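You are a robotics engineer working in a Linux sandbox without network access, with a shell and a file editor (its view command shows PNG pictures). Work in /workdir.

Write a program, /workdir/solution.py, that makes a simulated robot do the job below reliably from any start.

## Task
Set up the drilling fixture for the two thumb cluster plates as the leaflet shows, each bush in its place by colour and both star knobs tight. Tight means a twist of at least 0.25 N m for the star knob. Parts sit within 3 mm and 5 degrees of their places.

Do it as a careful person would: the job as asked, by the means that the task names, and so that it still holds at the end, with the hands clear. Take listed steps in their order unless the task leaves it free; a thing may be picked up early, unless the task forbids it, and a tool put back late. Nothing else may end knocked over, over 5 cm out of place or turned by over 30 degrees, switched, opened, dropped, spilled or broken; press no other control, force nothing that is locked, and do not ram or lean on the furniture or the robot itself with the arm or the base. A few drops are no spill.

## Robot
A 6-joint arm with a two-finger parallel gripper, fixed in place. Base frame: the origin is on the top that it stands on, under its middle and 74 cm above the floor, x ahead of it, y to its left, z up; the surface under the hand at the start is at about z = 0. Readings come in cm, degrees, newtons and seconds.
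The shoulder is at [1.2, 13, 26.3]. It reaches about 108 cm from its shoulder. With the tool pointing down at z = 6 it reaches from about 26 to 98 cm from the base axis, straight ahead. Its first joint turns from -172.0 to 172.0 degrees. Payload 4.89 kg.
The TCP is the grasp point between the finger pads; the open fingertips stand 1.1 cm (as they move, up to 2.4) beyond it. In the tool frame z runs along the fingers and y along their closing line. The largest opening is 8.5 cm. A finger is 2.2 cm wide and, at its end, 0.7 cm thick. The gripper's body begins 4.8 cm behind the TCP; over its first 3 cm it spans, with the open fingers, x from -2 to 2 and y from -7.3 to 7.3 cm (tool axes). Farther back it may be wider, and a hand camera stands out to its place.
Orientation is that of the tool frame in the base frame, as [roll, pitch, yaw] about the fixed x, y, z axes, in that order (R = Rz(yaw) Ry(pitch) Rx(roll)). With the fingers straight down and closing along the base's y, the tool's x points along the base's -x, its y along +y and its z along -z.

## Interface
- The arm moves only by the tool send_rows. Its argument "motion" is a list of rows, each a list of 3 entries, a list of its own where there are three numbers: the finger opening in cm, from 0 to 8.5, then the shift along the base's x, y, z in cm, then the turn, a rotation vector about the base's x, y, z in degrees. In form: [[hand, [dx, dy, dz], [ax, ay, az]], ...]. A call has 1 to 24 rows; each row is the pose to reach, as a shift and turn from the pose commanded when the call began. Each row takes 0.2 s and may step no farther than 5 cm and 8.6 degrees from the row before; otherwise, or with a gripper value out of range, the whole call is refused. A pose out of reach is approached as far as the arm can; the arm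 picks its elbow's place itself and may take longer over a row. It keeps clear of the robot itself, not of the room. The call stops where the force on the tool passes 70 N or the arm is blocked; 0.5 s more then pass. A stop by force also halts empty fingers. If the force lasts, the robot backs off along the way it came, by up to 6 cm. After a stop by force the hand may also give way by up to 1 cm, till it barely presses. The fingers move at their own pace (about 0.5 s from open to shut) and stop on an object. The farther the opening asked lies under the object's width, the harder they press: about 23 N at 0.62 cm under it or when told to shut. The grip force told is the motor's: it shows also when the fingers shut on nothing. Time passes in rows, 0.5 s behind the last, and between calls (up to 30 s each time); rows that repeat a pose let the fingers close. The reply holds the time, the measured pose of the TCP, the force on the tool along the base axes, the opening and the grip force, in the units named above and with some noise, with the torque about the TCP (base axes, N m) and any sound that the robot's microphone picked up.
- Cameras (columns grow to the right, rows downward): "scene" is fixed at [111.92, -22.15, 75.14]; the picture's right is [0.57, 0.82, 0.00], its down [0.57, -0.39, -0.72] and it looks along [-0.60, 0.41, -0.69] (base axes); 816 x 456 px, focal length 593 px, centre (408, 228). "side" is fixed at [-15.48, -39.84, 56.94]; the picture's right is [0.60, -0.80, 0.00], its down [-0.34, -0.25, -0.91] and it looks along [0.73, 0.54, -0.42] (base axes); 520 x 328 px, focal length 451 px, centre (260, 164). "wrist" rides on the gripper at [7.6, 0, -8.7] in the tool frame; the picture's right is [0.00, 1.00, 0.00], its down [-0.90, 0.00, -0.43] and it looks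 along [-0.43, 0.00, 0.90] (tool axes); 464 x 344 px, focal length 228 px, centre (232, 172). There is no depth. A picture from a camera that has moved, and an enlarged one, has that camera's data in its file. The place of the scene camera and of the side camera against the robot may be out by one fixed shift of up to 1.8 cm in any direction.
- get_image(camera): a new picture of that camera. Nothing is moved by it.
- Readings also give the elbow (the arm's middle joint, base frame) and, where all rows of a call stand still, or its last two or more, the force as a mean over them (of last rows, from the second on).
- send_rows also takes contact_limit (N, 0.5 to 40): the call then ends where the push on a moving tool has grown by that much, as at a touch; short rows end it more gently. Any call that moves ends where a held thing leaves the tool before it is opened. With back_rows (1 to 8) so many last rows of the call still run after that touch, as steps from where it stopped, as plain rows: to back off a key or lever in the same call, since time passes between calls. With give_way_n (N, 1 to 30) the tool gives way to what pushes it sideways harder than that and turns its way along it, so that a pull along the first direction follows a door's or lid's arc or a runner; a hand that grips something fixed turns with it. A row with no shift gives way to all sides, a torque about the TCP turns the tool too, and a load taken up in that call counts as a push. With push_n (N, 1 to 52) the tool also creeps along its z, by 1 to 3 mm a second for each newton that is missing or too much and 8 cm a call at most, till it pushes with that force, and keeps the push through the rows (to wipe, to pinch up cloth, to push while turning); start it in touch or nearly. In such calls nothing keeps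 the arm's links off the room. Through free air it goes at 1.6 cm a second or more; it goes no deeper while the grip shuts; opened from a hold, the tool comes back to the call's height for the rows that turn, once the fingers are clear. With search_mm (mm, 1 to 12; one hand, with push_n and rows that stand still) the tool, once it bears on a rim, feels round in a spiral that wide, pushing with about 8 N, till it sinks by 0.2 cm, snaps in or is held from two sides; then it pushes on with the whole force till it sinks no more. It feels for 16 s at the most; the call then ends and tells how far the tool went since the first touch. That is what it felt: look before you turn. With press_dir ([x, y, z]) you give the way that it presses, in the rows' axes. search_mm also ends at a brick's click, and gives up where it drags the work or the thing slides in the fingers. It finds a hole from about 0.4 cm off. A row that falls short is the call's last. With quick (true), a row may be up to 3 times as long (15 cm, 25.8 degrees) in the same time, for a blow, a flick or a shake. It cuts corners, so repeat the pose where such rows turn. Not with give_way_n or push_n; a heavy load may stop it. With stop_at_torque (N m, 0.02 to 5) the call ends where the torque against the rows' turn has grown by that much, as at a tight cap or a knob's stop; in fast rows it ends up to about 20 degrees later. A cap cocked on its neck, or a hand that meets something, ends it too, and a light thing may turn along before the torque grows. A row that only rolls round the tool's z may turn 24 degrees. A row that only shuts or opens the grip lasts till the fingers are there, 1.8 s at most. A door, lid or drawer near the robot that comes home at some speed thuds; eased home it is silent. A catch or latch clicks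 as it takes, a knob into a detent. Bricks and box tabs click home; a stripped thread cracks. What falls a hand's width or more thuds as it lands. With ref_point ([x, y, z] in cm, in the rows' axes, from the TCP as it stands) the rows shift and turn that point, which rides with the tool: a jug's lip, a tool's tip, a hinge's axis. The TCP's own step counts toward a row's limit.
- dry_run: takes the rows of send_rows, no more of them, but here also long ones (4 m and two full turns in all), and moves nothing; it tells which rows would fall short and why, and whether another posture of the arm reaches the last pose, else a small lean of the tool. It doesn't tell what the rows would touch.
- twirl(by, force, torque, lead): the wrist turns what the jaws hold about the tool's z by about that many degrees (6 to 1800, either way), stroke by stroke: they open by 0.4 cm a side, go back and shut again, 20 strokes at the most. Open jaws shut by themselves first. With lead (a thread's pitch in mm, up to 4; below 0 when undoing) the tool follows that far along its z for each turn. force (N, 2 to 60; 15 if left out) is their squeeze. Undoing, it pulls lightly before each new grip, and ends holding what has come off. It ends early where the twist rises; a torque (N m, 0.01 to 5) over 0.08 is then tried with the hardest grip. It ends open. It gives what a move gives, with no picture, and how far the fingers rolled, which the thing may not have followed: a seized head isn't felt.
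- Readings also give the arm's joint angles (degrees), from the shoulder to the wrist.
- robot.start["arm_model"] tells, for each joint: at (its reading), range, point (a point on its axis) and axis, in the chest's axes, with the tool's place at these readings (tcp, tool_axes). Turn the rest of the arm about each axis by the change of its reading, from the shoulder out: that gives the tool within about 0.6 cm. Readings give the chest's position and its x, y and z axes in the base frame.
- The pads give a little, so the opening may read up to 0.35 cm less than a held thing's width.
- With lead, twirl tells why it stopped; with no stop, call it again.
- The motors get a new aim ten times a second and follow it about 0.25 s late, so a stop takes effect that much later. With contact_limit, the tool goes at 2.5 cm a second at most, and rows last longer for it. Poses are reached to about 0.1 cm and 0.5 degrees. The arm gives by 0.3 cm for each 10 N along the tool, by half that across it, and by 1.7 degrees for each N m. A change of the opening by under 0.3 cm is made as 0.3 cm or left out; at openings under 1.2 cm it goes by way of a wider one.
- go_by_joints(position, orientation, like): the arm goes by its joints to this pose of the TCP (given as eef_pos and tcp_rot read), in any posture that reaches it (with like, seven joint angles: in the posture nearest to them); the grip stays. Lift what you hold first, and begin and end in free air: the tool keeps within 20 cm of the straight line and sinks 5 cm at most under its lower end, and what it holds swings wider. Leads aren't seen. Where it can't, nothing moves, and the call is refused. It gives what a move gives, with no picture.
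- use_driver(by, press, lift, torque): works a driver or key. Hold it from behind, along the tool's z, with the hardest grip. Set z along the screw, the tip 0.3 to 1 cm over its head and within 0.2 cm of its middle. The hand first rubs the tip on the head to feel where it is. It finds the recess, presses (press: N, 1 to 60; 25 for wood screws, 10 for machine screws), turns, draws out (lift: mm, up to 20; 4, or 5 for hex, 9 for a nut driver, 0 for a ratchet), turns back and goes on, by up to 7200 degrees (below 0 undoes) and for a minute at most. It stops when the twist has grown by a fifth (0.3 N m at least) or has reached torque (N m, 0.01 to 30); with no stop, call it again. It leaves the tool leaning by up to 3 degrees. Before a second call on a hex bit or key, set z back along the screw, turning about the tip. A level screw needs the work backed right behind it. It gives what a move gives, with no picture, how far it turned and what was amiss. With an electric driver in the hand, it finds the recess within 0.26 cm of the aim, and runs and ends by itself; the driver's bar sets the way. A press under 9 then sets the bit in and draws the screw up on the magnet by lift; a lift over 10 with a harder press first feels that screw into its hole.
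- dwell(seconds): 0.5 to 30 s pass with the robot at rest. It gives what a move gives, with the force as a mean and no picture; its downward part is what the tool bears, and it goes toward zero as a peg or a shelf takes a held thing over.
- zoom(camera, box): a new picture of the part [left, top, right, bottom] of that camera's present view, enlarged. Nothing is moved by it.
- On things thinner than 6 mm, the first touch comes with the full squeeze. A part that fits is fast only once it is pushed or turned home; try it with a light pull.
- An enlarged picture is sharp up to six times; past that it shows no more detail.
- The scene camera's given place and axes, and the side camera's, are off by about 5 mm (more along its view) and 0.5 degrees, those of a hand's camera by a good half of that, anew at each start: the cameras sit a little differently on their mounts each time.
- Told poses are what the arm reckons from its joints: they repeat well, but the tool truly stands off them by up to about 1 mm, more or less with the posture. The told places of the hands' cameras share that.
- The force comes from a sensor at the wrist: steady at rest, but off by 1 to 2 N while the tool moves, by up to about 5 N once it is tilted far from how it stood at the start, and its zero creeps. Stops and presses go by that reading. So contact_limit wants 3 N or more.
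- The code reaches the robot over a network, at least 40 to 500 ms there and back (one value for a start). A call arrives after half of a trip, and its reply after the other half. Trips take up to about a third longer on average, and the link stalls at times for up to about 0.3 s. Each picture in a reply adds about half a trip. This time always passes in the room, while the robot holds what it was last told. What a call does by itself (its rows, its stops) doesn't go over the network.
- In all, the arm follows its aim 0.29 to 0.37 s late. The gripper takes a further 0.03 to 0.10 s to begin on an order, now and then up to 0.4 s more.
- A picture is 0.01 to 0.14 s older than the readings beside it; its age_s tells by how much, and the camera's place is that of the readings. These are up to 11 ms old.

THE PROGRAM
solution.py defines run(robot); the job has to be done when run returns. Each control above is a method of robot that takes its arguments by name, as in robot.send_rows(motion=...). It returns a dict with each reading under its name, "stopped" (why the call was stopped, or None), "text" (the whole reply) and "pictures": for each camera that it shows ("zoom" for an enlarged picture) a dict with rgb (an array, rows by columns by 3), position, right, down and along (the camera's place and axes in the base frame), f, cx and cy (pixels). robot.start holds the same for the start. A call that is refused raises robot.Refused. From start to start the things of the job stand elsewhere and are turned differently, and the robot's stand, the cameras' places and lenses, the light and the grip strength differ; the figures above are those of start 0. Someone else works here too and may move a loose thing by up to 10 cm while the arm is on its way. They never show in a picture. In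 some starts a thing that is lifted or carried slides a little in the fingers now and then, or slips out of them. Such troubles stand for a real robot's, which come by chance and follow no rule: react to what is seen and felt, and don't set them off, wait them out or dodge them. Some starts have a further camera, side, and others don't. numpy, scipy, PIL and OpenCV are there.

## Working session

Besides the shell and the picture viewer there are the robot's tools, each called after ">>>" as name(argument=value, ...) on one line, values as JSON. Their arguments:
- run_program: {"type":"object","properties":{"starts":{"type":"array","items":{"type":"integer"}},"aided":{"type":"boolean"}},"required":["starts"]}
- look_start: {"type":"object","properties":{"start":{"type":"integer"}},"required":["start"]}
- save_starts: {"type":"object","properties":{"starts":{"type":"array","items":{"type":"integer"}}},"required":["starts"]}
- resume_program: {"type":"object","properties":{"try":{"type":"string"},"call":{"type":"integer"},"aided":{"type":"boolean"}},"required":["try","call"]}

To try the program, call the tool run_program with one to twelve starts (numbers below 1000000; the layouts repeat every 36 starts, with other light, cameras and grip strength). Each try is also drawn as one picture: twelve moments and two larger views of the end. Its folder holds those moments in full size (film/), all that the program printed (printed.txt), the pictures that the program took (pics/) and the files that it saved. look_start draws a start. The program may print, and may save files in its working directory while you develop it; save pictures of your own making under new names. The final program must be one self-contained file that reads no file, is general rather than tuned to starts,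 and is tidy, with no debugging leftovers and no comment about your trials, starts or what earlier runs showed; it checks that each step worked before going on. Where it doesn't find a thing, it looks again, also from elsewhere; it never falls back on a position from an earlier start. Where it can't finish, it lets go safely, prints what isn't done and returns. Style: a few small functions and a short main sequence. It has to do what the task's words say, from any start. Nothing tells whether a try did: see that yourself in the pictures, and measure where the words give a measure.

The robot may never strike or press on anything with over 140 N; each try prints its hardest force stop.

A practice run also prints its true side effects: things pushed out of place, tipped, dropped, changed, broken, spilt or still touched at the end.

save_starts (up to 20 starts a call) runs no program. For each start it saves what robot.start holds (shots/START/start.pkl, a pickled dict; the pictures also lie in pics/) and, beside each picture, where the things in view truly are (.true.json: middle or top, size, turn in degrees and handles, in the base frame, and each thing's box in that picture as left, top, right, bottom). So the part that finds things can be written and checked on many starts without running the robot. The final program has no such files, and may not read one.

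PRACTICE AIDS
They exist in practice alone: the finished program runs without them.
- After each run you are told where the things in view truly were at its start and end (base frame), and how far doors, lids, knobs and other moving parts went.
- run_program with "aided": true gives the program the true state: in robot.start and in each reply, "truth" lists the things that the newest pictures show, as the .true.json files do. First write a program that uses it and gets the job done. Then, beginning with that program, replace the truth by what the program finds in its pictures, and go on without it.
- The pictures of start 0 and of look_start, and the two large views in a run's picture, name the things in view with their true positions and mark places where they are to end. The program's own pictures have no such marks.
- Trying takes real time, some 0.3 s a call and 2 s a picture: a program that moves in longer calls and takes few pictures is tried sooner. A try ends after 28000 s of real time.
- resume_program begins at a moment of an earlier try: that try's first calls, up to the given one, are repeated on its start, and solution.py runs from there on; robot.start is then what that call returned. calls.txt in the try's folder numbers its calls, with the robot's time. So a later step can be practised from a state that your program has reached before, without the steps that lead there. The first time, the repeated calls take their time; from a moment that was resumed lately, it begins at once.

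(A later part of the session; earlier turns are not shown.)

```bash
cd /workdir/dev; cat p7_do.py p9_main.py
```

```text
# ---------------------------------------------------------------- looking

SAFE_HEIGHT = 38.0


def go_to(arm, bench, goal):
    """Goes to a pose, round whatever is in the way; False if there is no such way."""
    for path in islice(routes(bench.obstacles(), arm.pose, goal, arm.width, arm.load), 4):
        if arm.can_follow(*path):
            for pose in path:
                arm.move(pose, 4.8 if arm.load is None else 3.5)
            return True
    return False


def travel(arm, bench, goal):
    if not go_to(arm, bench, goal):
        raise Trouble("there is no clear way")


def withdraw(arm, bench):
    """Takes the hand up to a pose high in front of the fixture."""
    travel(arm, bench, drawn_in(bench.fixture @ frame(0, -8, SAFE_HEIGHT - 6) @ DOWN, 0))


def viewpoints(arm, point, distance, yaw=None):
    """Poses in reach from which the camera looks down at a point, the steepest first."""
    outward = bearing(point - SHOULDER) if yaw is None else yaw
    for lean, turn in product((8, 0, 18, -8, -16, 28, -24, -32, -40), (0, -40, 40, -90, 90)):
        tool = viewpoint(point, distance, outward + turn, lean)
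        if in_reach(tool, 1.5) and arm.can_follow(tool):
            yield tool


def look_from_high(arm, point, distance, yaw=None):
    """Goes over everything to a view of this point, and takes pictures."""
    for tool in viewpoints(arm, point, distance, yaw):
        tool = at_height(tool, max(tool[2, 3], SAFE_HEIGHT - 6))
        if in_reach(tool, 0.5):
            arm.move(tool)
            return True
    return False


def find_fixture(arm, camera):
    """Looks for the base where the scene camera is aimed, and then all round there."""
    scene = arm.robot.start["pictures"]["scene"]
    along = np.array(scene["along"])
    aim = scene["position"] - along * scene["position"][2] / along[2]
    around = frame(*aim, bearing(aim - SHOULDER))
    arm.move(at_height(arm.pose, SAFE_HEIGHT))
    arm.move(frame(*(apply(around, (-8, 0, SAFE_HEIGHT)) - arm.pose[:3, 3]) * 0.6) @ arm.pose)
    pictures = []
    for offset in [(0, 0, 0), (-22, 0, 0), (12, 0, 0), (-10, -22, 0), (-10, 15, 0)]:
        if look_from_high(arm, apply(around, offset), 52):
            pictures += camera.wide()
            camera.bench = bench_colour(pictures)
            view = TopView(pictures, camera.bench, raised(around, BASE_TOP), (110, 110), 3)
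            for _, spot, _ in sightings(view, BASE, 0.72):
                pose, share = fit(BASE, at_height(spot, 0), pictures, (1, 1, 0.5, 0, 0, 5), 1.0)
                if share > 0.45:
                    ahead = pose[:3, 0] @ (pose[:3, 3] - SHOULDER) > 0
                    return at_height(pose, 0) @ frame(yaw=0 if ahead else 180)
    raise Trouble("the fixture's base was not found")


def survey(arm, bench, shift=0.0):
    """Looks over the whole work area, and notes the easel and the loose parts."""
    camera, pictures = bench.camera, []
    arm.grip(MAX_OPENING)
    if bench.easel is not None:
        withdraw(arm, bench)
    for x, y in ((-24, 0), (2, 0), (27, 0), (37, 26), (35, -26), (10, -30), (-24, -26)):
        if y == 0 or not any(p.shows(apply(bench.fixture, (x, y, 0))) for p in pictures):
            aim = apply(bench.fixture, (min(x, 27) + shift / 3, 0.65 * y + shift, 0))
            if look_from_high(arm, aim, 45, bearing(bench.fixture[:, 0])):
                pictures += camera.wide()
    return pictures


def take_stock(bench, pictures):
    colour = bench.camera.bench = bench_colour(pictures)
    bench.map = TopView(pictures, colour, bench.fixture, (90, 76), 3)
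    if bench.easel is None:
        bench.easel = find_easel(bench.map)
    if bench.easel is None:
        raise Trouble("the leaflet was not found")
    bench.update(TopView(pictures, colour, raised(bench.fixture, VIEW_HEIGHT), (90, 76), 5))


def calibrate(arm, bench, overview):
    """Measures the base's pose and the error of the camera's mount, from three sides."""
    camera, pictures, seen = bench.camera, [], []
    corners = BASE.hull[::25]
    for x, yaw, lean in ((7, 60, 5), (0, -10, 15), (-7, -80, 5)):
        point = apply(bench.fixture, (x, 0, BASE_TOP))
        tool = viewpoint(point, 26, bearing(bench.fixture[:, 0]) + yaw, lean)
        travel(arm, bench, tool)
        pair = camera.wide()
        pose, _ = fit(BASE, bench.fixture, pair, (1, 1, 0.5, 0, 0, 5), 1.2)
        pose, share = fit(BASE, pose, pair, (1, 1, 0.5, 0, 0, 5), 0.6)
        pictures += pair
        seen += [(pair[0].told, apply(pair[0].to_camera @ pose, corners))] if share > 0.5 else []

    def misses(x):
        points = apply(bench.fixture @ frame(x[0], x[1], 0, x[2]), corners)
        return np.concatenate([x[3:]] + [(apply(inv(told @ twist(x[3:6], x[6:])), points) - there).ravel()
                                         for told, there in seen])
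    x = least_squares(misses, np.zeros(9)).x
    pose, pictures = bench.fixture @ frame(x[0], x[1], 0, x[2]), pictures + overview
    for picture in pictures:
        picture.correct(twist(x[3:6], x[6:]))
    for span in (0.25, 0.12):
        pose, share = fit(BASE, pose, pictures, (1, 1, 0, 0, 0, 3), span, (0.3, 0.3, 0.4, 0.3, 0.3, 0.3))
    if share < 0.6:
        raise Trouble("the fixture's base could not be measured")
    bench.fixture, camera.error = pose, inv(pictures[0].told) @ pictures[0].camera


def has_room(bench, tool):
    return is_allowed(tool, 1.5) and clearance(tool, hand_boxes(MAX_OPENING), bench.obstacles()) > 2


def look_near(arm, bench, point):
    """Looks down at a point from nearby, and returns the loose parts around it."""
    for tool in viewpoints(arm, point, 30):
        if has_room(bench, tool) and go_to(arm, bench, tool):
            centre = frame(point[0], point[1], VIEW_HEIGHT)
            return bench.update(TopView([bench.camera.ahead()], bench.camera.bench, centre, (36, 36), 6))
    return []


def look_around(arm, bench, point):
    """Pictures of a point's surroundings from three sides."""
    outward, pictures = bearing(point - SHOULDER), []
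    tools = [viewpoint(point, 28, outward + turn, lean)
             for turn, lean in product(range(-90, 91, 30), (-32, -22, -12, 8, 26))]
    tools = [tool for tool in tools if has_room(bench, tool)]

    def merit(tool):
        eye = (tool @ CAMERA_MOUNT)[:3, 3]
        spread = min([length(eye - picture.eye) for picture in pictures] + [15])
        return spread - abs(length((eye - point)[:2]) - 9) / 2 - length(turn_of(tool @ inv(arm.pose))) / 60
    while tools and len(pictures) < 3:
        if go_to(arm, bench, tools.pop(int(np.argmax([merit(tool) for tool in tools])))):
            pictures.append(bench.camera.ahead())
    return pictures


def hunt(arm, bench, kind, point):
    """Searches round a point for a part that may lie anyhow and on anything; it is the stray then."""
    point = np.array([point[0], point[1], 2.0])
    arm.grip(MAX_OPENING)
    pictures = look_around(arm, bench, point)
    bench.stray = bench.search(kind, point, pictures) if len(pictures) > 1 else None
    return bench.stray


def known_parts(arm, bench, kind):
    """Yields the known loose parts of a kind, each one just seen from nearby."""
    known = [part.middle for part in bench.loose if part.kind is kind]
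    for point in sorted(known, key=lambda p: length(p - bench.fixture[:3, 3])):
        found = [part for part in look_near(arm, bench, point) if part.kind is kind]
        part = min(found, key=lambda part: length(part.middle - point), default=None)
        if part is not None and part.share < 0.65:
            bench.forget(part)
            part = hunt(arm, bench, kind, part.middle)
        if part is not None:
            yield part


def locate(arm, bench, kind):
    """Yields parts of a kind: the stray first, then those known, then what a new search finds."""
    if bench.stray is not None and hunt(arm, bench, kind, bench.stray.middle):
        yield bench.stray
    yield from known_parts(arm, bench, kind)
    for shift in (0.0, -9.0, 6.0):
        take_stock(bench, survey(arm, bench, shift))
        yield from known_parts(arm, bench, kind)
        spots = list(apply(bench.fixture, [(-8, 0, 0), (8, 0, 0), (26, 0, 0)])) if shift < 0 else []
        for spot in bench.odd_spots(kind)[:3] + spots:
            if hunt(arm, bench, kind, spot):
                yield bench.stray


# ---------------------------------------------------------------- handling

def lower(arm, tool, force, step=0.3):
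    """Goes down to a pose or till it touches; returns the height that is still missing."""
    arm.glide(tool, step, contact_limit=force)
    return arm.pose[2, 3] - tool[2, 3]


def is_holding(arm):
    return arm.load is not None and abs(arm.width - arm.load.take.width + 0.1) < 0.4


def check_hold(arm):
    if not is_holding(arm):
        raise Trouble(f"the {arm.load.kind.name} is not in the hand")


def take_hold(arm, bench, part, take):
    kind = part.kind
    arm.opening = min(MAX_OPENING, take.opening + 2.0)
    travel(arm, bench, hover(take.tool, part))
    may_turn = kind.order > 0 or 10 < tilt_of(part.pose) < 170
    pose, share = fit(kind, take.pose, [bench.camera.close_up(kind, take.pose)],
                      (1, 1, 0, 0, 0, 10 * may_turn), 0.5)
    if share < (0.45 if apart(pose, take.pose) < 0.25 else 0.68):
        raise Trouble(f"the {kind.name} is no longer where it was")
    bench.forget(part)
    bench.stray = Part(kind, pose)
    tool = pose @ inv(take.pose) @ take.tool
    arm.opening = take.opening
    arm.move(hover(tool, part, 0.7))
    if lower(arm, tool, 6, 0.45) > 0.15:
        bench.failed_grasps.add(take.style)
        raise Trouble(f"the fingers met something beside the {kind.name}")
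    arm.grip(0.0)
    arm.load, bench.stray = Load(kind, inv(arm.pose) @ pose, take), None
    check_hold(arm)


def lift(arm):
    arm.move(raised(arm.pose, LIFT), 0.7)
    check_hold(arm)


def look_in_hand(arm, bench):
    """Measures how the part sits in the hand now."""
    load, kind = arm.load, arm.load.kind
    check_hold(arm)
    picture = bench.camera.close_up(kind, arm.pose @ load.pose)
    guess = picture.tool @ load.pose
    pose, share = fit(kind, guess, [picture], (0.3, 0.3, 0, 0, 0, 3 * bool(kind.order)), 0.3)
    slid, slid_share = fit(kind, guess, [picture], FREE, 0.8)
    if slid_share > share + (0.25 if share > 0.55 else 0.1):
        pose, share = slid, slid_share
    if share > 0.45:
        load.pose = inv(picture.tool) @ pose


def line_up(arm, bench, goal, entry):
    """Holds the part just over its pin or hole; returns the tool's pose for its seat."""
    look_in_hand(arm, bench)
    tool = goal @ inv(arm.load.pose)
    for _ in range(2):
        arm.move(raised(tool, entry + 0.5 - goal[2, 3]))
    return tool


def seat(arm, bench, goal, entry):
    """Lowers the held part over its pin or into its hole."""
    for _ in range(3):
        tool = line_up(arm, bench, goal, entry)
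        if lower(arm, raised(tool, -0.1), 8) > 0.35 and is_holding(arm):
            arm.send([arm.pose] * 3, push_n=10, search_mm=4, press_dir=[0, 0, -1])
        check_hold(arm)
        if arm.pose[2, 3] - tool[2, 3] < np.clip((entry - goal[2, 3]) / 2, 0.25, 0.8):
            return
        arm.move(at_height(arm.pose, tool[2, 3] + entry + 0.8 - goal[2, 3]), 0.7)
    raise Trouble(f"the {arm.load.kind.name} does not go into its place")


def tighten(arm, goal):
    """Screws the knob that is held on its stud down till it is tight, or else takes it off."""
    check_hold(arm)
    seated = (goal @ inv(arm.load.pose))[2, 3]
    for _ in range(6):
        arm.twirl(1800, KNOB_TORQUE)
        tight = "torque asked for" in arm.text
        if tight and arm.pose[2, 3] < seated + 0.5:
            return
        if tight or arm.pose[2, 3] < seated - 0.8:
            break
    for _ in range(4):
        if not is_holding(arm):
            arm.twirl(-1800, 2 * KNOB_TORQUE)
    raise Trouble("the star knob does not run down to its seat")


def let_go(arm, bench, opening):
    """Opens the fingers and draws them clear. What they held is the stray then."""
    if arm.load is not None:
        bench.stray, arm.load = Part(arm.load.kind, arm.pose @ arm.load.pose), None
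    arm.grip(opening)
    arm.glide(raised(arm.pose, 4.0), 1.5)


def set_down(arm, bench, access):
    tool = access.pose @ inv(arm.load.pose)
    travel(arm, bench, raised(tool, LIFT))
    lower(arm, raised(tool, -0.1), 4)
    let_go(arm, bench, access.opening)


def free_hand(arm, bench):
    """After a trouble: a part that is still held goes back to where it was taken."""
    try:
        if is_holding(arm):
            return set_down(arm, bench, arm.load.take)
    except Trouble:
        if is_holding(arm):
            lower(arm, at_height(arm.pose, 0), 4)
    return let_go(arm, bench, max(arm.width, 1.0) + 0.6)


def slide_along_stand(arm, bench, plate):
    """Slides a plate along its stand, away from where the hand has no room to take it."""
    for first, last in pushes(bench, plate):
        arm.grip(PUSH_OPENING)
        if arm.can_follow(raised(last, 8), hover(first, plate), first, last) and go_to(arm, bench, hover(first, plate)):
            bench.forget(plate)
            bench.stray = plate
            if lower(arm, first, 6) > 0.15 or arm.glide(last, 0.5, contact_limit=10):
                raise Trouble("the plate does not slide")
            bench.stray = Part(PLATE, last @ inv(first) @ plate.pose)
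            arm.move(frame(*(first - last)[:3, 3] / 10) @ hover(last, plate, 2.0), 1.0)
            return True
    return False


def make_handy(arm, bench, part):
    """Brings a part to where, or into the way in which, it can be taken for fitting."""
    if part.kind is PLATE and len(bench.slots) == 2 and slide_along_stand(arm, bench, part):
        return True
    for goals in waysides(bench, part):
        way = plan(arm, bench, part, goals, LIFT)
        if way is not None:
            take_hold(arm, bench, part, way[0])
            lift(arm)
            set_down(arm, bench, way[1])
            return True
    return False


def carry_out(arm, bench, part, way, entry):
    """Takes a part and fits it; True if that has shown it to be in its place."""
    take, leave = way
    on_stud = part.kind is KNOB and is_at(part.pose, leave.pose, 1.5)
    take_hold(arm, bench, part, take)
    if not on_stud:
        lift(arm)
        travel(arm, bench, at_height(leave.pose, entry + 1.2) @ inv(arm.load.pose))
    if part.kind is not KNOB:
        seat(arm, bench, leave.pose, entry)
    else:
        if not on_stud:
            lower(arm, line_up(arm, bench, leave.pose, entry), 5, 0.2)
        tighten(arm, leave.pose)
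    let_go(arm, bench, leave.opening)
    return part.kind is KNOB


def bring(arm, bench, kind, goal, entry):
    """Brings a part of this kind to its place, or at least to where it is better to take.
    True if it is known to be in its place."""
    goals, height = turned(goal, 0 if kind is KNOB else kind.order), entry + 1.2 - goal[2, 3]
    for part in locate(arm, bench, kind):
        if kind is not KNOB and any(is_at(part.pose, pose, 0.3) for pose in goals):
            return True
        way = plan(arm, bench, part, goals, height, kind is KNOB, {PIN: 13.0, PLATE: 7.0}.get(kind, 8.0))
        if way is None and make_handy(arm, bench, part):
            return False
        way = way or plan(arm, bench, part, goals, height, kind is KNOB)
        if way is not None:
            return carry_out(arm, bench, part, way, entry)
    raise Impasse(f"no {kind.name} was found that can be taken")


def is_at(pose, goal, height):
    return (apart(pose, goal) < 0.45 and abs(pose[2, 3] - goal[2, 3]) < height and tilt_of(pose) < 8
            and (length(turn_of(pose @ inv(goal))) < 20 or height > 1))


def is_seen_at(bench, goal):
    """Whether the part that has just left the hand is seen in its place."""
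    part = bench.stray
    if part is None or part.kind is KNOB or apart(part.pose, goal) > 0.8:
        return False
    pose, share = fit(part.kind, goal, [bench.camera.close_up(part.kind, goal)])
    return share > (0.72 if part.kind is PLATE else 0.5) and apart(pose, goal) < 0.45


# ---------------------------------------------------------------- the job

def prepare(arm):
    """Finds and measures everything on the bench."""
    camera = Camera(arm)
    bench = Bench(camera, find_fixture(arm, camera))
    overview = survey(arm, bench)
    take_stock(bench, overview)
    calibrate(arm, bench, overview)
    bench.easel, bench.slots = None, []
    take_stock(bench, overview)
    return bench


def do_step(arm, bench, kind, goal, entry):
    for _ in range(10):
        try:
            done = bring(arm, bench, kind, goal, entry)
        except Impasse:
            raise
        except Trouble as trouble:
            print(f"Trying again: {trouble}.")
            free_hand(arm, bench)
            done = False
        if done or is_seen_at(bench, goal):
            bench.stray, bench.failed_grasps = None, set()
            bench.fitted.append(Part(kind, goal))
            return
    raise Trouble(f"the {kind.name} could not be fitted")


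def run(robot):
    arm = Arm(robot)
    steps = [(kind, frame(x, y, z), entry) for kind, places, z, entry in LEAFLET for x, y in places]
    try:
        bench = prepare(arm)
        while steps:
            kind, place, entry = steps[0]
            do_step(arm, bench, kind, bench.fixture @ place, entry)
            steps.pop(0)
    except Trouble as trouble:
        print(f"Stopped: {trouble}. Not fitted: {', '.join(kind.name for kind, _, _ in steps)}.")
    arm.glide(at_height(arm.pose, max(arm.pose[2, 3], 24)), 4.8)
```

```bash
cd /workdir/dev; cat dbg.py devlib.py d4.py col.py c21.py lay.py short.py drop.py only.py; cat ../lg.sh; ls ../runs | tail -40
```

```text
# ================================================================ DEV ONLY
import pickle as _pk, time as _tm, traceback as _tb
np.set_printoptions(precision=2, suppress=True, linewidth=200)
_T0 = _tm.time(); _L = []; _T = []; _F = []; _S = {}
def _log(*a):
    _L.append("%6.1f c%-4d " % (_S.get('t', 0), _S.get('n', 0)) + " ".join(str(x) for x in a))
def _fx(p):
    b = _S.get('bench')
    return (inv(b.fixture) @ p)[:3, 3] if b else p[:3, 3]
class _Robot:
    def __init__(s, r): s._r = r; s.start = r.start; s.Refused = r.Refused
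    def __getattr__(s, name):
        f = getattr(s._r, name)
        def g(**k):
            if _tm.time() - _T0 > _S.get('wall', 4200) or _S.get('t', 0) > _S.get('sim', 2400): raise RuntimeError('dev guard')
            rep = f(**k); _S['n'] = _S.get('n', 0) + 1
            if 'time_s' in rep: _S['t'] = rep['time_s']
            if 'truth' in rep and name == 'zoom': _S['truth'] = rep['truth']; _T.append((_S['n'], rep['truth']))
            extra = {a: b for a, b in k.items() if a not in ('motion', 'camera', 'box')}
            if name == 'dry_run':
                if 'fall short' in rep['text']: _S['dry'] = _S.get('dry', 0) + 1; _S['drytext'] = rep['text']; _S.get('verbose') and _log('    DRY', rep['text'][:600].replace('\n', ' '), np.round([[*m[1], *m[2]] for m in k['motion']], 0).tolist())
            elif name != 'zoom' and (rep.get('stopped') or name != 'send_rows' or 'search_mm' in k or 'push_n' in k or 'out of reach' in rep['text'] or 'sound' in rep['text'] or 'heard' in rep['text']):
                t = rep['text']; _log('   ', name, extra, '|', t[t.find('chest axes') + 64:][:230].replace('\n', ' '), _fx(frame(*rep['eef_pos'])), np.array(rep['wrist_force']), 'w', rep['gripper_width'], [(a, b) for a, b in rep.items() if 'sound' in a or 'hear' in a])
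            return rep
        return g
def _wrap(name, after):
    f = globals()[name]
    def g(*a, **k):
        t = _tm.process_time()
        r = f(*a, **k); after(r, a, _tm.process_time() - t); return r
    globals()[name] = g
import sys as _sys
def _fit(r, a, dt):
    who = _sys._getframe(2).f_code.co_name
    if who == '<genexpr>': who = _sys._getframe(3).f_code.co_name
    if who in ('identify', '<listcomp>', 'find_rack', 'refine'): return
    d = r[0] @ inv(a[1]); m = apply(a[1], a[0].middle)
    _log('    fit', who, a[0].name, 'share %.2f' % r[1], 'd', apply(d, m) - m, 'rot', turn_of(d))
    _F.append(dict(who=who, n=_S['n'], kind=a[0].name, guess=a[1], pose=r[0], share=r[1],
                   pics=[dict(jpg=cv2.imencode('.png', p.rgb.astype(np.uint8))[1], focal=p.focal, centre=p.centre, told=p.told, camera=p.camera, opening=p.opening) for p in a[2][:1]]))
_wrap('fit', _fit)
_wrap('plan', lambda r, a, dt: _log('  plan', a[2].kind.name, _fx(a[2].pose), 'tilt %.0f' % tilt_of(a[2].pose), 'to', _fx(a[3][0]), '%.0f' % tilt_of(a[3][0]), 'cpu %.1f dry %d' % (dt, _S.pop('dry', 0)), None if r is None else 'slant %.0f/%.0f tool %s take %.1f/%.2f leave %.1f/%.2f' % (tilt_of(r[0].tool @ DOWN), tilt_of(r[1].tool @ DOWN), (inv(r[0].pose) @ r[0].tool)[:3, 3], r[0].cost, r[0].opening, r[1].cost, r[1].opening)))
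_wrap('go_to', lambda r, a, dt: (not r or dt > 3) and _log('    go_to', r, _fx(a[2]), 'cpu %.1f' % dt, _S.get('drytext', '')[:150]))
_wrap('slide_along_stand', lambda r, a, dt: _log('  slide', r))
_H = []
def _pic(p): return dict(jpg=cv2.imencode('.png', p.rgb.astype(np.uint8))[1], focal=p.focal, centre=p.centre, told=p.told, camera=p.camera, opening=p.opening)
_search = Bench.search
def _srch(b, kind, point, pictures):
    t = _tm.process_time(); r = _search(b, kind, point, pictures)
    tr = [x for x in _S.get('truth', []) if x['name'].split()[-1] == kind.name.split()[-1]]
    _log('  HUNT', kind.name, 'at', _fx(frame(*point)), 'cpu %.0f' % (_tm.process_time() - t), None if r is None else ('mid', r.middle, 'fx', _fx(frame(*r.middle)), 'tilt %.0f share %.2f' % (tilt_of(r.pose), r.share)), 'truth', [(x['centre'], x['tilt']) for x in tr])
    _H.append(dict(n=_S['n'], kind=kind.name, point=point, pics=[_pic(p) for p in pictures], colour=b.camera.bench, fixture=b.fixture, easel=b.easel, rack=b.rack, slots=list(b.slots),
                   loose=[(p.kind.name, p.pose) for p in b.loose], fitted=[(p.kind.name, p.pose) for p in b.fitted], truth=tr, found=r and r.pose))
    return r
Bench.search = _srch
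_wrap('lower', lambda r, a, dt: _log('    lower missing %.2f' % r, 'w %.2f' % a[0].width))
_wrap('look_near', lambda r, a, dt: _log('  near', [(p.kind.name, _fx(p.pose).round(1).tolist(), round(float(p.share), 2)) for p in r]))
_wrap('take_stock', lambda r, a, dt: (_S.update(bench=a[0]), _log('stock', len(a[0].loose), [(p.kind.name, _fx(p.pose).round(1).tolist()) for p in a[0].loose], 'easel', _fx(a[0].easel))))
_wrap('calibrate', lambda r, a, dt: _log('cal', a[1].fixture[:3, 3], bearing(a[1].fixture[:, 0]).round(2), a[1].camera.error[:3, 3], turn_of(a[1].camera.error)))
_wrap('do_step', lambda r, a, dt: _log('DONE', a[2].name))
_print = print
def print(*a):
    _log('PRINT', *a)
    if not str(a[0]).startswith('Trying'): _print(*a)
_run = run
def run(robot):
    try:
        _run(_Robot(robot))
    except Exception:
        _log(_tb.format_exc()); _print(_tb.format_exc()[-900:])
    finally:
        open('log.txt', 'w').write("\n".join(_L) + "\n")
        b = _S.get('bench')
        _pk.dump(dict(truth=_T, fits=_F, hunts=_H, fixture=b.fixture if b else None), open('fits.pkl', 'wb'))
        import resource
        _print('t=%.0f retries=%d hunts=%d rss=%dMB' % (_S.get('t', 0), sum('Trying' in l for l in _L), len(_H), resource.getrusage(resource.RUSAGE_SELF).ru_maxrss / 1024))
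import pickle,glob,sys,json
sys.path.append('/workdir')
from montage import montage
src=''.join(open(f).read() for f in sorted(glob.glob('/workdir/dev/p[0-9]_*.py')))
open('/tmp/prog.py','w').write(src); sys.path.append('/tmp')
from prog import *
np.set_printoptions(precision=2,suppress=True,linewidth=200)
COL=dict(dark=(0,0,0),grey=(200,200,200),yellow=(255,255,0),red=(255,0,0),wood=(160,100,30),bench=(60,110,200))
def paint(C): return np.clip(sum(C[k][...,None]*np.array(v) for k,v in COL.items()),0,255).astype(np.uint8)
def surveys():
    for f in sorted(glob.glob('/workdir/runs/009*/log.pkl'))+sorted(glob.glob('/workdir/runs/008*/log.pkl')):
        D=pickle.load(open(f,'rb'))
        for l in D['log']: l['P']=Picture(l['pic'],l['w'],np.eye(4))
        D['name']=f.split('/')[-2][9:]; D['S']=[l['P'] for l in D['log'] if l['tag']=='s']; D['bench']=bench_colour(D['S'])
        yield D
NAMED={'backing board':BOARD,'thumb cluster plate':PLATE,'drill template':TEMPLATE,'clamp strap':STRAP,'clamp washer':WASHER,'locating pin':PIN,'wide drill bush':GOLD_BUSH,'narrow drill bush':BLACK_BUSH,'star knob':KNOB}
def overlay(P,items,gain=1.3):
    im=np.clip(255*(P.rgb/255)**.8*gain/1.3,0,255).astype(np.uint8).copy()
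    for kind,pose,col in items:
        pts,_=visible_edges(kind,pose,P)
        for u in P.pixels(apply(pose,pts)):
            if np.isfinite(u).all() and abs(u).max()<2000: cv2.circle(im,tuple(np.round(u*16).astype(int).tolist()),10,col,-1,cv2.LINE_AA,4)
    return im
from devlib import *
def pic(d):
    P=Picture.__new__(Picture); P.rgb=cv2.imdecode(d['jpg'],1).astype(np.float32)
    P.smooth=cv2.GaussianBlur(np.sqrt(P.rgb),(0,0),0.9); P.grain=0.04+2.5*np.median(length(P.smooth[::4,1::4]-P.smooth[::4,::4]))
    P.focal,P.centre,P.told,P.opening=d['focal'],d['centre'],d['told'],d['opening']; P.tool=P.told@inv(CAMERA_MOUNT); P.correct(inv(d['told'])@d['camera']); P.fields={}; return P
K={k.name:k for k in KINDS+[BASE,RACK]}
def fits(run,who=None,kind=None):
    for f in sorted(glob.glob(f'/workdir/runs/{run}/fits.pkl')):
        seen=set()
        for F in pickle.load(open(f,'rb'))['fits']:
            if (who is None or F['who']==who) and (kind is None or kind in F['kind']) and F['n'] not in seen:
                seen.add(F['n']); F['run']=f.split('/')[-2]; yield F
if __name__=='__main__':
    ims=[]
    for F in list(fits('013_*','look_in_hand','washer'))[::2]:
        P=pic(F['pics'][0]); c=P.pixels(apply(F['pose'],WASHER.middle)).astype(int)
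        for im in (overlay(P,[]),overlay(P,[(WASHER,F['pose'],(255,0,0))])): ims.append(im[max(0,c[1]-95):c[1]+95,c[0]-105:c[0]+105])
    cv2.imwrite('/tmp/d.png',np.vstack([np.hstack(ims[0::2]),np.hstack(ims[1::2])])[...,::-1])
from devlib import *
import re,os
from PIL import Image
def load(f):
    d=json.load(open(f.replace('.png','.json'))); d['rgb']=np.array(Image.open(f).convert('RGB')); return Picture(d,8.5,np.eye(4))
def runs():
    seen=set()
    for r in sorted(glob.glob('/workdir/runs/0[12]*_start*'))[::-1]:
        s=int(r.split('start')[1]); f=r+'/log.txt'
        if s in seen or not os.path.exists(f): continue
        m=re.search(r' cal \[\s*(\S+)\s+(\S+)\s+\S+\s*\] (\S+)',open(f).read())
        F=frame(float(m[1]),float(m[2]),0,float(m[3])) if m else frame(50,28.5) if s==22 else None
        if F is None: continue
        seen.add(s); yield s,r,F
if __name__=='__main__':
  for s,r,F in sorted(runs(),key=lambda x:x[0]):
    P=[load(f) for f in sorted(glob.glob(r+'/pics/*zoom.png'))[:8]]
    b=bench_colour(P); pts=apply(F,[(x,y,1.7) for x in np.linspace(-8,8,9) for y in (-3,0,3)])
    c=np.vstack([p.colours(pts[None])[0][p.inside(p.pixels(pts))] for p in P]); g=np.median(np.log(c+4),0)
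    w=np.array(Image.open(r+'/pics/000_wrist.png').convert('RGB')).astype(float)
    print(s,'bench',np.exp(b).round(),'B-R %.2f ol %.2f'%(b[2]-b[0],b[1]-(b[0]+b[2])/2),'| base B-R %.2f ol %.2f dG %.2f'%(g[2]-g[0],g[1]-(g[0]+g[2])/2,g[1]-b[1]),'| diff %.2f ratio %.2f'%(b[2]-b[0]-g[2]+g[0],1-(g[2]-g[0])/(b[2]-b[0])))
from lay import *
import time
BM=np.zeros((228,270),np.float32); BM[25:165,10:260]=1
class A:
    def can_follow(s,*a): return True
def job(B,only=None):
    B.map=type('M',(),dict(classes={'bench':BM},scale=3,points=lambda s,c:apply(B.fixture,np.c_[(c-np.array([134.5,113.5]))/3,0*c[:,0]])))(); B.slots=[p.pose for p in B.loose if p.kind is PLATE]
    out=[]; T=B.fixture; a=A()
    for kind,places,z,entry in LEAFLET:
        for x,y in places:
            goal=T@frame(x,y,z); t=time.time(); w=None
            parts=sorted([p for p in B.loose if p.kind is kind],key=lambda p:apart(p.pose,T)); a.pose=frame(*T[:2,3],25,bearing(T[:,0]))@DOWN
            for part in parts:
                if only and kind not in only: break
                w=plan(a,B,part,turned(goal,0 if kind is KNOB else kind.order),entry+1.2-z,kind is KNOB,8.0)
                if w: break
            part=part if w else parts[0]; B.loose.remove(part); B.fitted.append(Part(kind,goal))
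            if only and kind not in only: continue
            if w:
                ta,le=w; s=tilt_of(ta.tool@DOWN)
                if s>1 or ta.cost+le.cost>3 or time.time()-t>2: out.append(f"{kind.name[:3]} l{s:.0f} t{ta.cost:.1f} p{le.cost:.1f}"+(' %.0fs'%(time.time()-t) if time.time()-t>2 else ''))
            else:
                B.fitted.pop(); B.loose.append(part); r=''
                if kind is PLATE: r='push%s'%[round(tilt_of(f@DOWN)) for f,l in pushes(B,part)]
                for g in waysides(B,part):
                    w=plan(a,B,part,g,2.0)
                    if w:
                        w2=plan(a,B,Part(kind,w[1].pose),turned(goal,0 if kind is KNOB else kind.order),entry+1.2-z,kind is KNOB,8.0)
                        r+=' relay l%.0f/%.0f t%.1f tilt%.0f %s'%(tilt_of(w[0].tool@DOWN),tilt_of(w[1].tool@DOWN),w[0].cost,tilt_of(w[1].pose),'ok' if w2 else 'STUCK'); break
                B.loose.remove(part); B.fitted.append(Part(kind,goal))
                out.append(kind.name.upper()+' '+r+' %.0fs'%(time.time()-t))
    return out
if __name__=='__main__':
    for s in map(int,sys.argv[1:]): print(s,' | '.join(job(layout(s))),flush=True)
"""Truth-based benches for offline planning."""
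from devlib import *
import os,re
os.chdir('/workdir'); from tr import truth; os.chdir('/workdir/dev')
def _truth(s):
    os.chdir('/workdir'); T=truth(s); os.chdir('/workdir/dev'); return T
def fixture_of(s):
    for f in sorted(glob.glob(f'/workdir/runs/0*_start{s}/log.txt'))[::-1]:
        t=open(f).read(); m=re.search(r' cal \[\s*(\S+)\s+(\S+)\s+\S+\s*\] (\S+)',t); e=re.findall(r'easel \[\s*(\S+)\s+(\S+)',t)
        if m and len(e)>1: return frame(float(m[1]),float(m[2]),0,float(m[3])),(float(e[1][0]),float(e[1][1]))
    E=pickle.load(open('cal.pkl','rb'))
    if str(s) in E: return E[str(s)][0],None
    return None,None
def pose_of(t):
    kind=NAMED[t['name']]
    return kind,stance(kind,np.array(t['centre'],float),t['foot_top_z'][0],t['yaw'],(t['tilt'],0))
def layout(s):
    T=_truth(s); F,e=fixture_of(s)
    parts=[Part(*pose_of(t)) for t in T]
    on=np.array([p.middle for p in parts if p.kind in (PIN,WASHER)]); yaw=[t['yaw'] for t in T if t['name']=='locating pin'][0]
    if F is None:
        F={18:frame(52,-25.8,0,-45),19:frame(59.9,18.5,0,0)}[s]
    B=Bench(type('C',(),{})(),F); B.loose=parts
    B.easel=F@frame(*(e or (0,19.5)))
    B.rack=frame(*on.mean(0)[:2],0,yaw)@frame(0,-2.2)
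    return B
if __name__=='__main__':
    ims=[]
    for s in range(20):
        B=layout(s); im=np.full((330,330,3),255,np.uint8); F=B.fixture
        def px(p): q=apply(inv(F),p); return np.c_[(q[:,0]+60)*3,(50-q[:,1])*3].astype(np.int32)
        def poly(p,c): cv2.polylines(im,[px(p)],True,c,1)
        poly(np.array([(-10.5,-21.5,0),(15.5,-21.5,0),(15.5,13.2,0),(-10.5,13.2,0)]),(0,0,0))
        cv2.circle(im,tuple(px(np.array([[6,0,0]]))[0].tolist()),3,(0,0,0))
        for k,P in [(BASE,F),(RACK,B.rack)]+[(p.kind,p.pose) for p in B.loose]:
            poly(apply(P,np.c_[k.outline,0*k.outline[:,0]]),COL.get(k.colour,(200,150,0)) if k.colour!='grey' else (120,120,120))
        poly(apply(B.easel,[(-21,0,0),(21,0,0)]),(0,150,0))
        cv2.putText(im,f'{s} {F[0,3]:.0f},{F[1,3]:.0f},{bearing(F[:,0]):.0f}',(2,12),0,0.45,(0,0,0)); ims.append(im[:260])
        print(s,F[:2,3].round(1),round(bearing(F[:,0])),'rack',apply(inv(F),B.rack[:3,3])[:2].round(1),'plates',[(apply(inv(F),p.middle)[:2].round(1).tolist(),round(wrap(bearing((inv(F)@p.pose)[:,0])))) for p in B.loose if p.kind is PLATE],[round(wrap(bearing((inv(F)@p.pose)[:,0]))) for p in B.loose if p.kind in(BOARD,TEMPLATE)])
    cv2.imwrite('/tmp/d.png',np.vstack([np.hstack(ims[i:i+5]) for i in range(0,20,5)])[...,::-1])

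LEAFLET = LEAFLET[:5]

# forced drops, for testing the recovery
import time as _t2
_R = np.random.default_rng(int(_t2.time() * 1000) % 100000)
_lift = lift
def lift(arm):
    _S['drops'] = _S.get('drops', 0)
    _S['doom'] = int(_R.integers(3, 26)) if _R.random() < (0.55 if _S['drops'] < 1 else 0.2) else None
    _lift(arm)
_send = Arm.send
def _snd(arm, rows, **o):
    d = _S.get('doom')
    if arm.load is None or d is None or o: return _send(arm, rows, **o)
    if d >= len(rows):
        _S['doom'] = d - len(rows); return _send(arm, rows)
    _S['doom'] = None; _S['drops'] += 1
    m = arm.motion(rows[:d + 1] + rows[d:d + 1] * 6)
    for r in m[max(0, d - 1):d + 3]: r[0] = min(8.5, arm.load.take.width + 1.5)
    arm.read(arm.robot.send_rows(motion=m))
    _log('  DROP', arm.load.kind.name, _fx(arm.pose @ arm.load.pose))
    return 'the held thing left the tool'
Arm.send = _snd
_step = do_step
def do_step(arm, bench, kind, goal, entry):
    _S['drops'] = 0
    try: _step(arm, bench, kind, goal, entry)
    except Trouble as t: print('FAILED', t); bench.stray = None

def tighten(arm, goal):
    check_hold(arm); arm.read(arm.robot.twirl(by=400, force=20, torque=KNOB_TORQUE, lead=PITCH_MM))

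LEAFLET = LEAFLET[1:2]
_S.update(verbose=True, wall=200, sim=75)
#!/bin/bash
# lg.sh run pattern-context
grep -n -B${3:-6} -A${4:-2} -m${5:-1} "$2" runs/$1/log.txt | cut -c1-${W:-250}
020_start12
020_start8
020_start9
021_start1
021_start10
021_start14
021_start17
021_start3
021_start6
022_start36
022_start38
022_start42
022_start43
022_start44
022_start45
022_start46
022_start50
022_start51
022_start52
022_start54
022_start55
023_start36
023_start47
023_start48
023_start49
023_start51
023_start52
023_start53
023_start54
024_start54
025_start54
026_start20
026_start21
026_start22
026_start23
026_start24
026_start25
026_start26
026_start27
027_start24
```

```bash
cd /workdir/dev; python3 col.py 2>&1 | awk '{print}' | cut -c1-130 | sort -k7,7 | (head -8; echo ...; tail -8); ls ../runs/026_start22/pics | head -30
```

```text
45 bench [104. 116. 132.] B-R 0.24 ol -0.01 | base B-R -0.09 ol -0.02 dG 0.30 | diff 0.33 ratio 1.37
7 bench [101. 122. 137.] B-R 0.30 ol 0.04 | base B-R -0.03 ol 0.03 dG 0.21 | diff 0.33 ratio 1.09
38 bench [108. 124. 147.] B-R 0.31 ol -0.02 | base B-R -0.02 ol -0.02 dG 0.17 | diff 0.33 ratio 1.07
27 bench [104. 122. 145.] B-R 0.33 ol -0.01 | base B-R 0.01 ol -0.02 dG 0.15 | diff 0.32 ratio 0.98
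1 bench [116. 142. 167.] B-R 0.36 ol 0.02 | base B-R 0.04 ol 0.01 dG 0.12 | diff 0.32 ratio 0.88
3 bench [103. 126. 148.] B-R 0.36 ol 0.02 | base B-R 0.03 ol 0.01 dG 0.16 | diff 0.33 ratio 0.92
42 bench [111. 132. 159.] B-R 0.36 ol -0.01 | base B-R 0.02 ol -0.01 dG 0.20 | diff 0.34 ratio 0.95
8 bench [109. 134. 156.] B-R 0.36 ol 0.03 | base B-R 0.04 ol 0.01 dG 0.01 | diff 0.32 ratio 0.89
...
000_scene.json
000_scene.png
000_side.json
000_side.png
000_wrist.json
000_wrist.png
006_zoom.json
006_zoom.png
007_zoom.json
007_zoom.png
010_zoom.json
010_zoom.png
011_zoom.json
011_zoom.png
015_zoom.json
015_zoom.png
016_zoom.json
016_zoom.png
019_zoom.json
019_zoom.png
020_zoom.json
020_zoom.png
024_zoom.json
024_zoom.png
025_zoom.json
025_zoom.png
```

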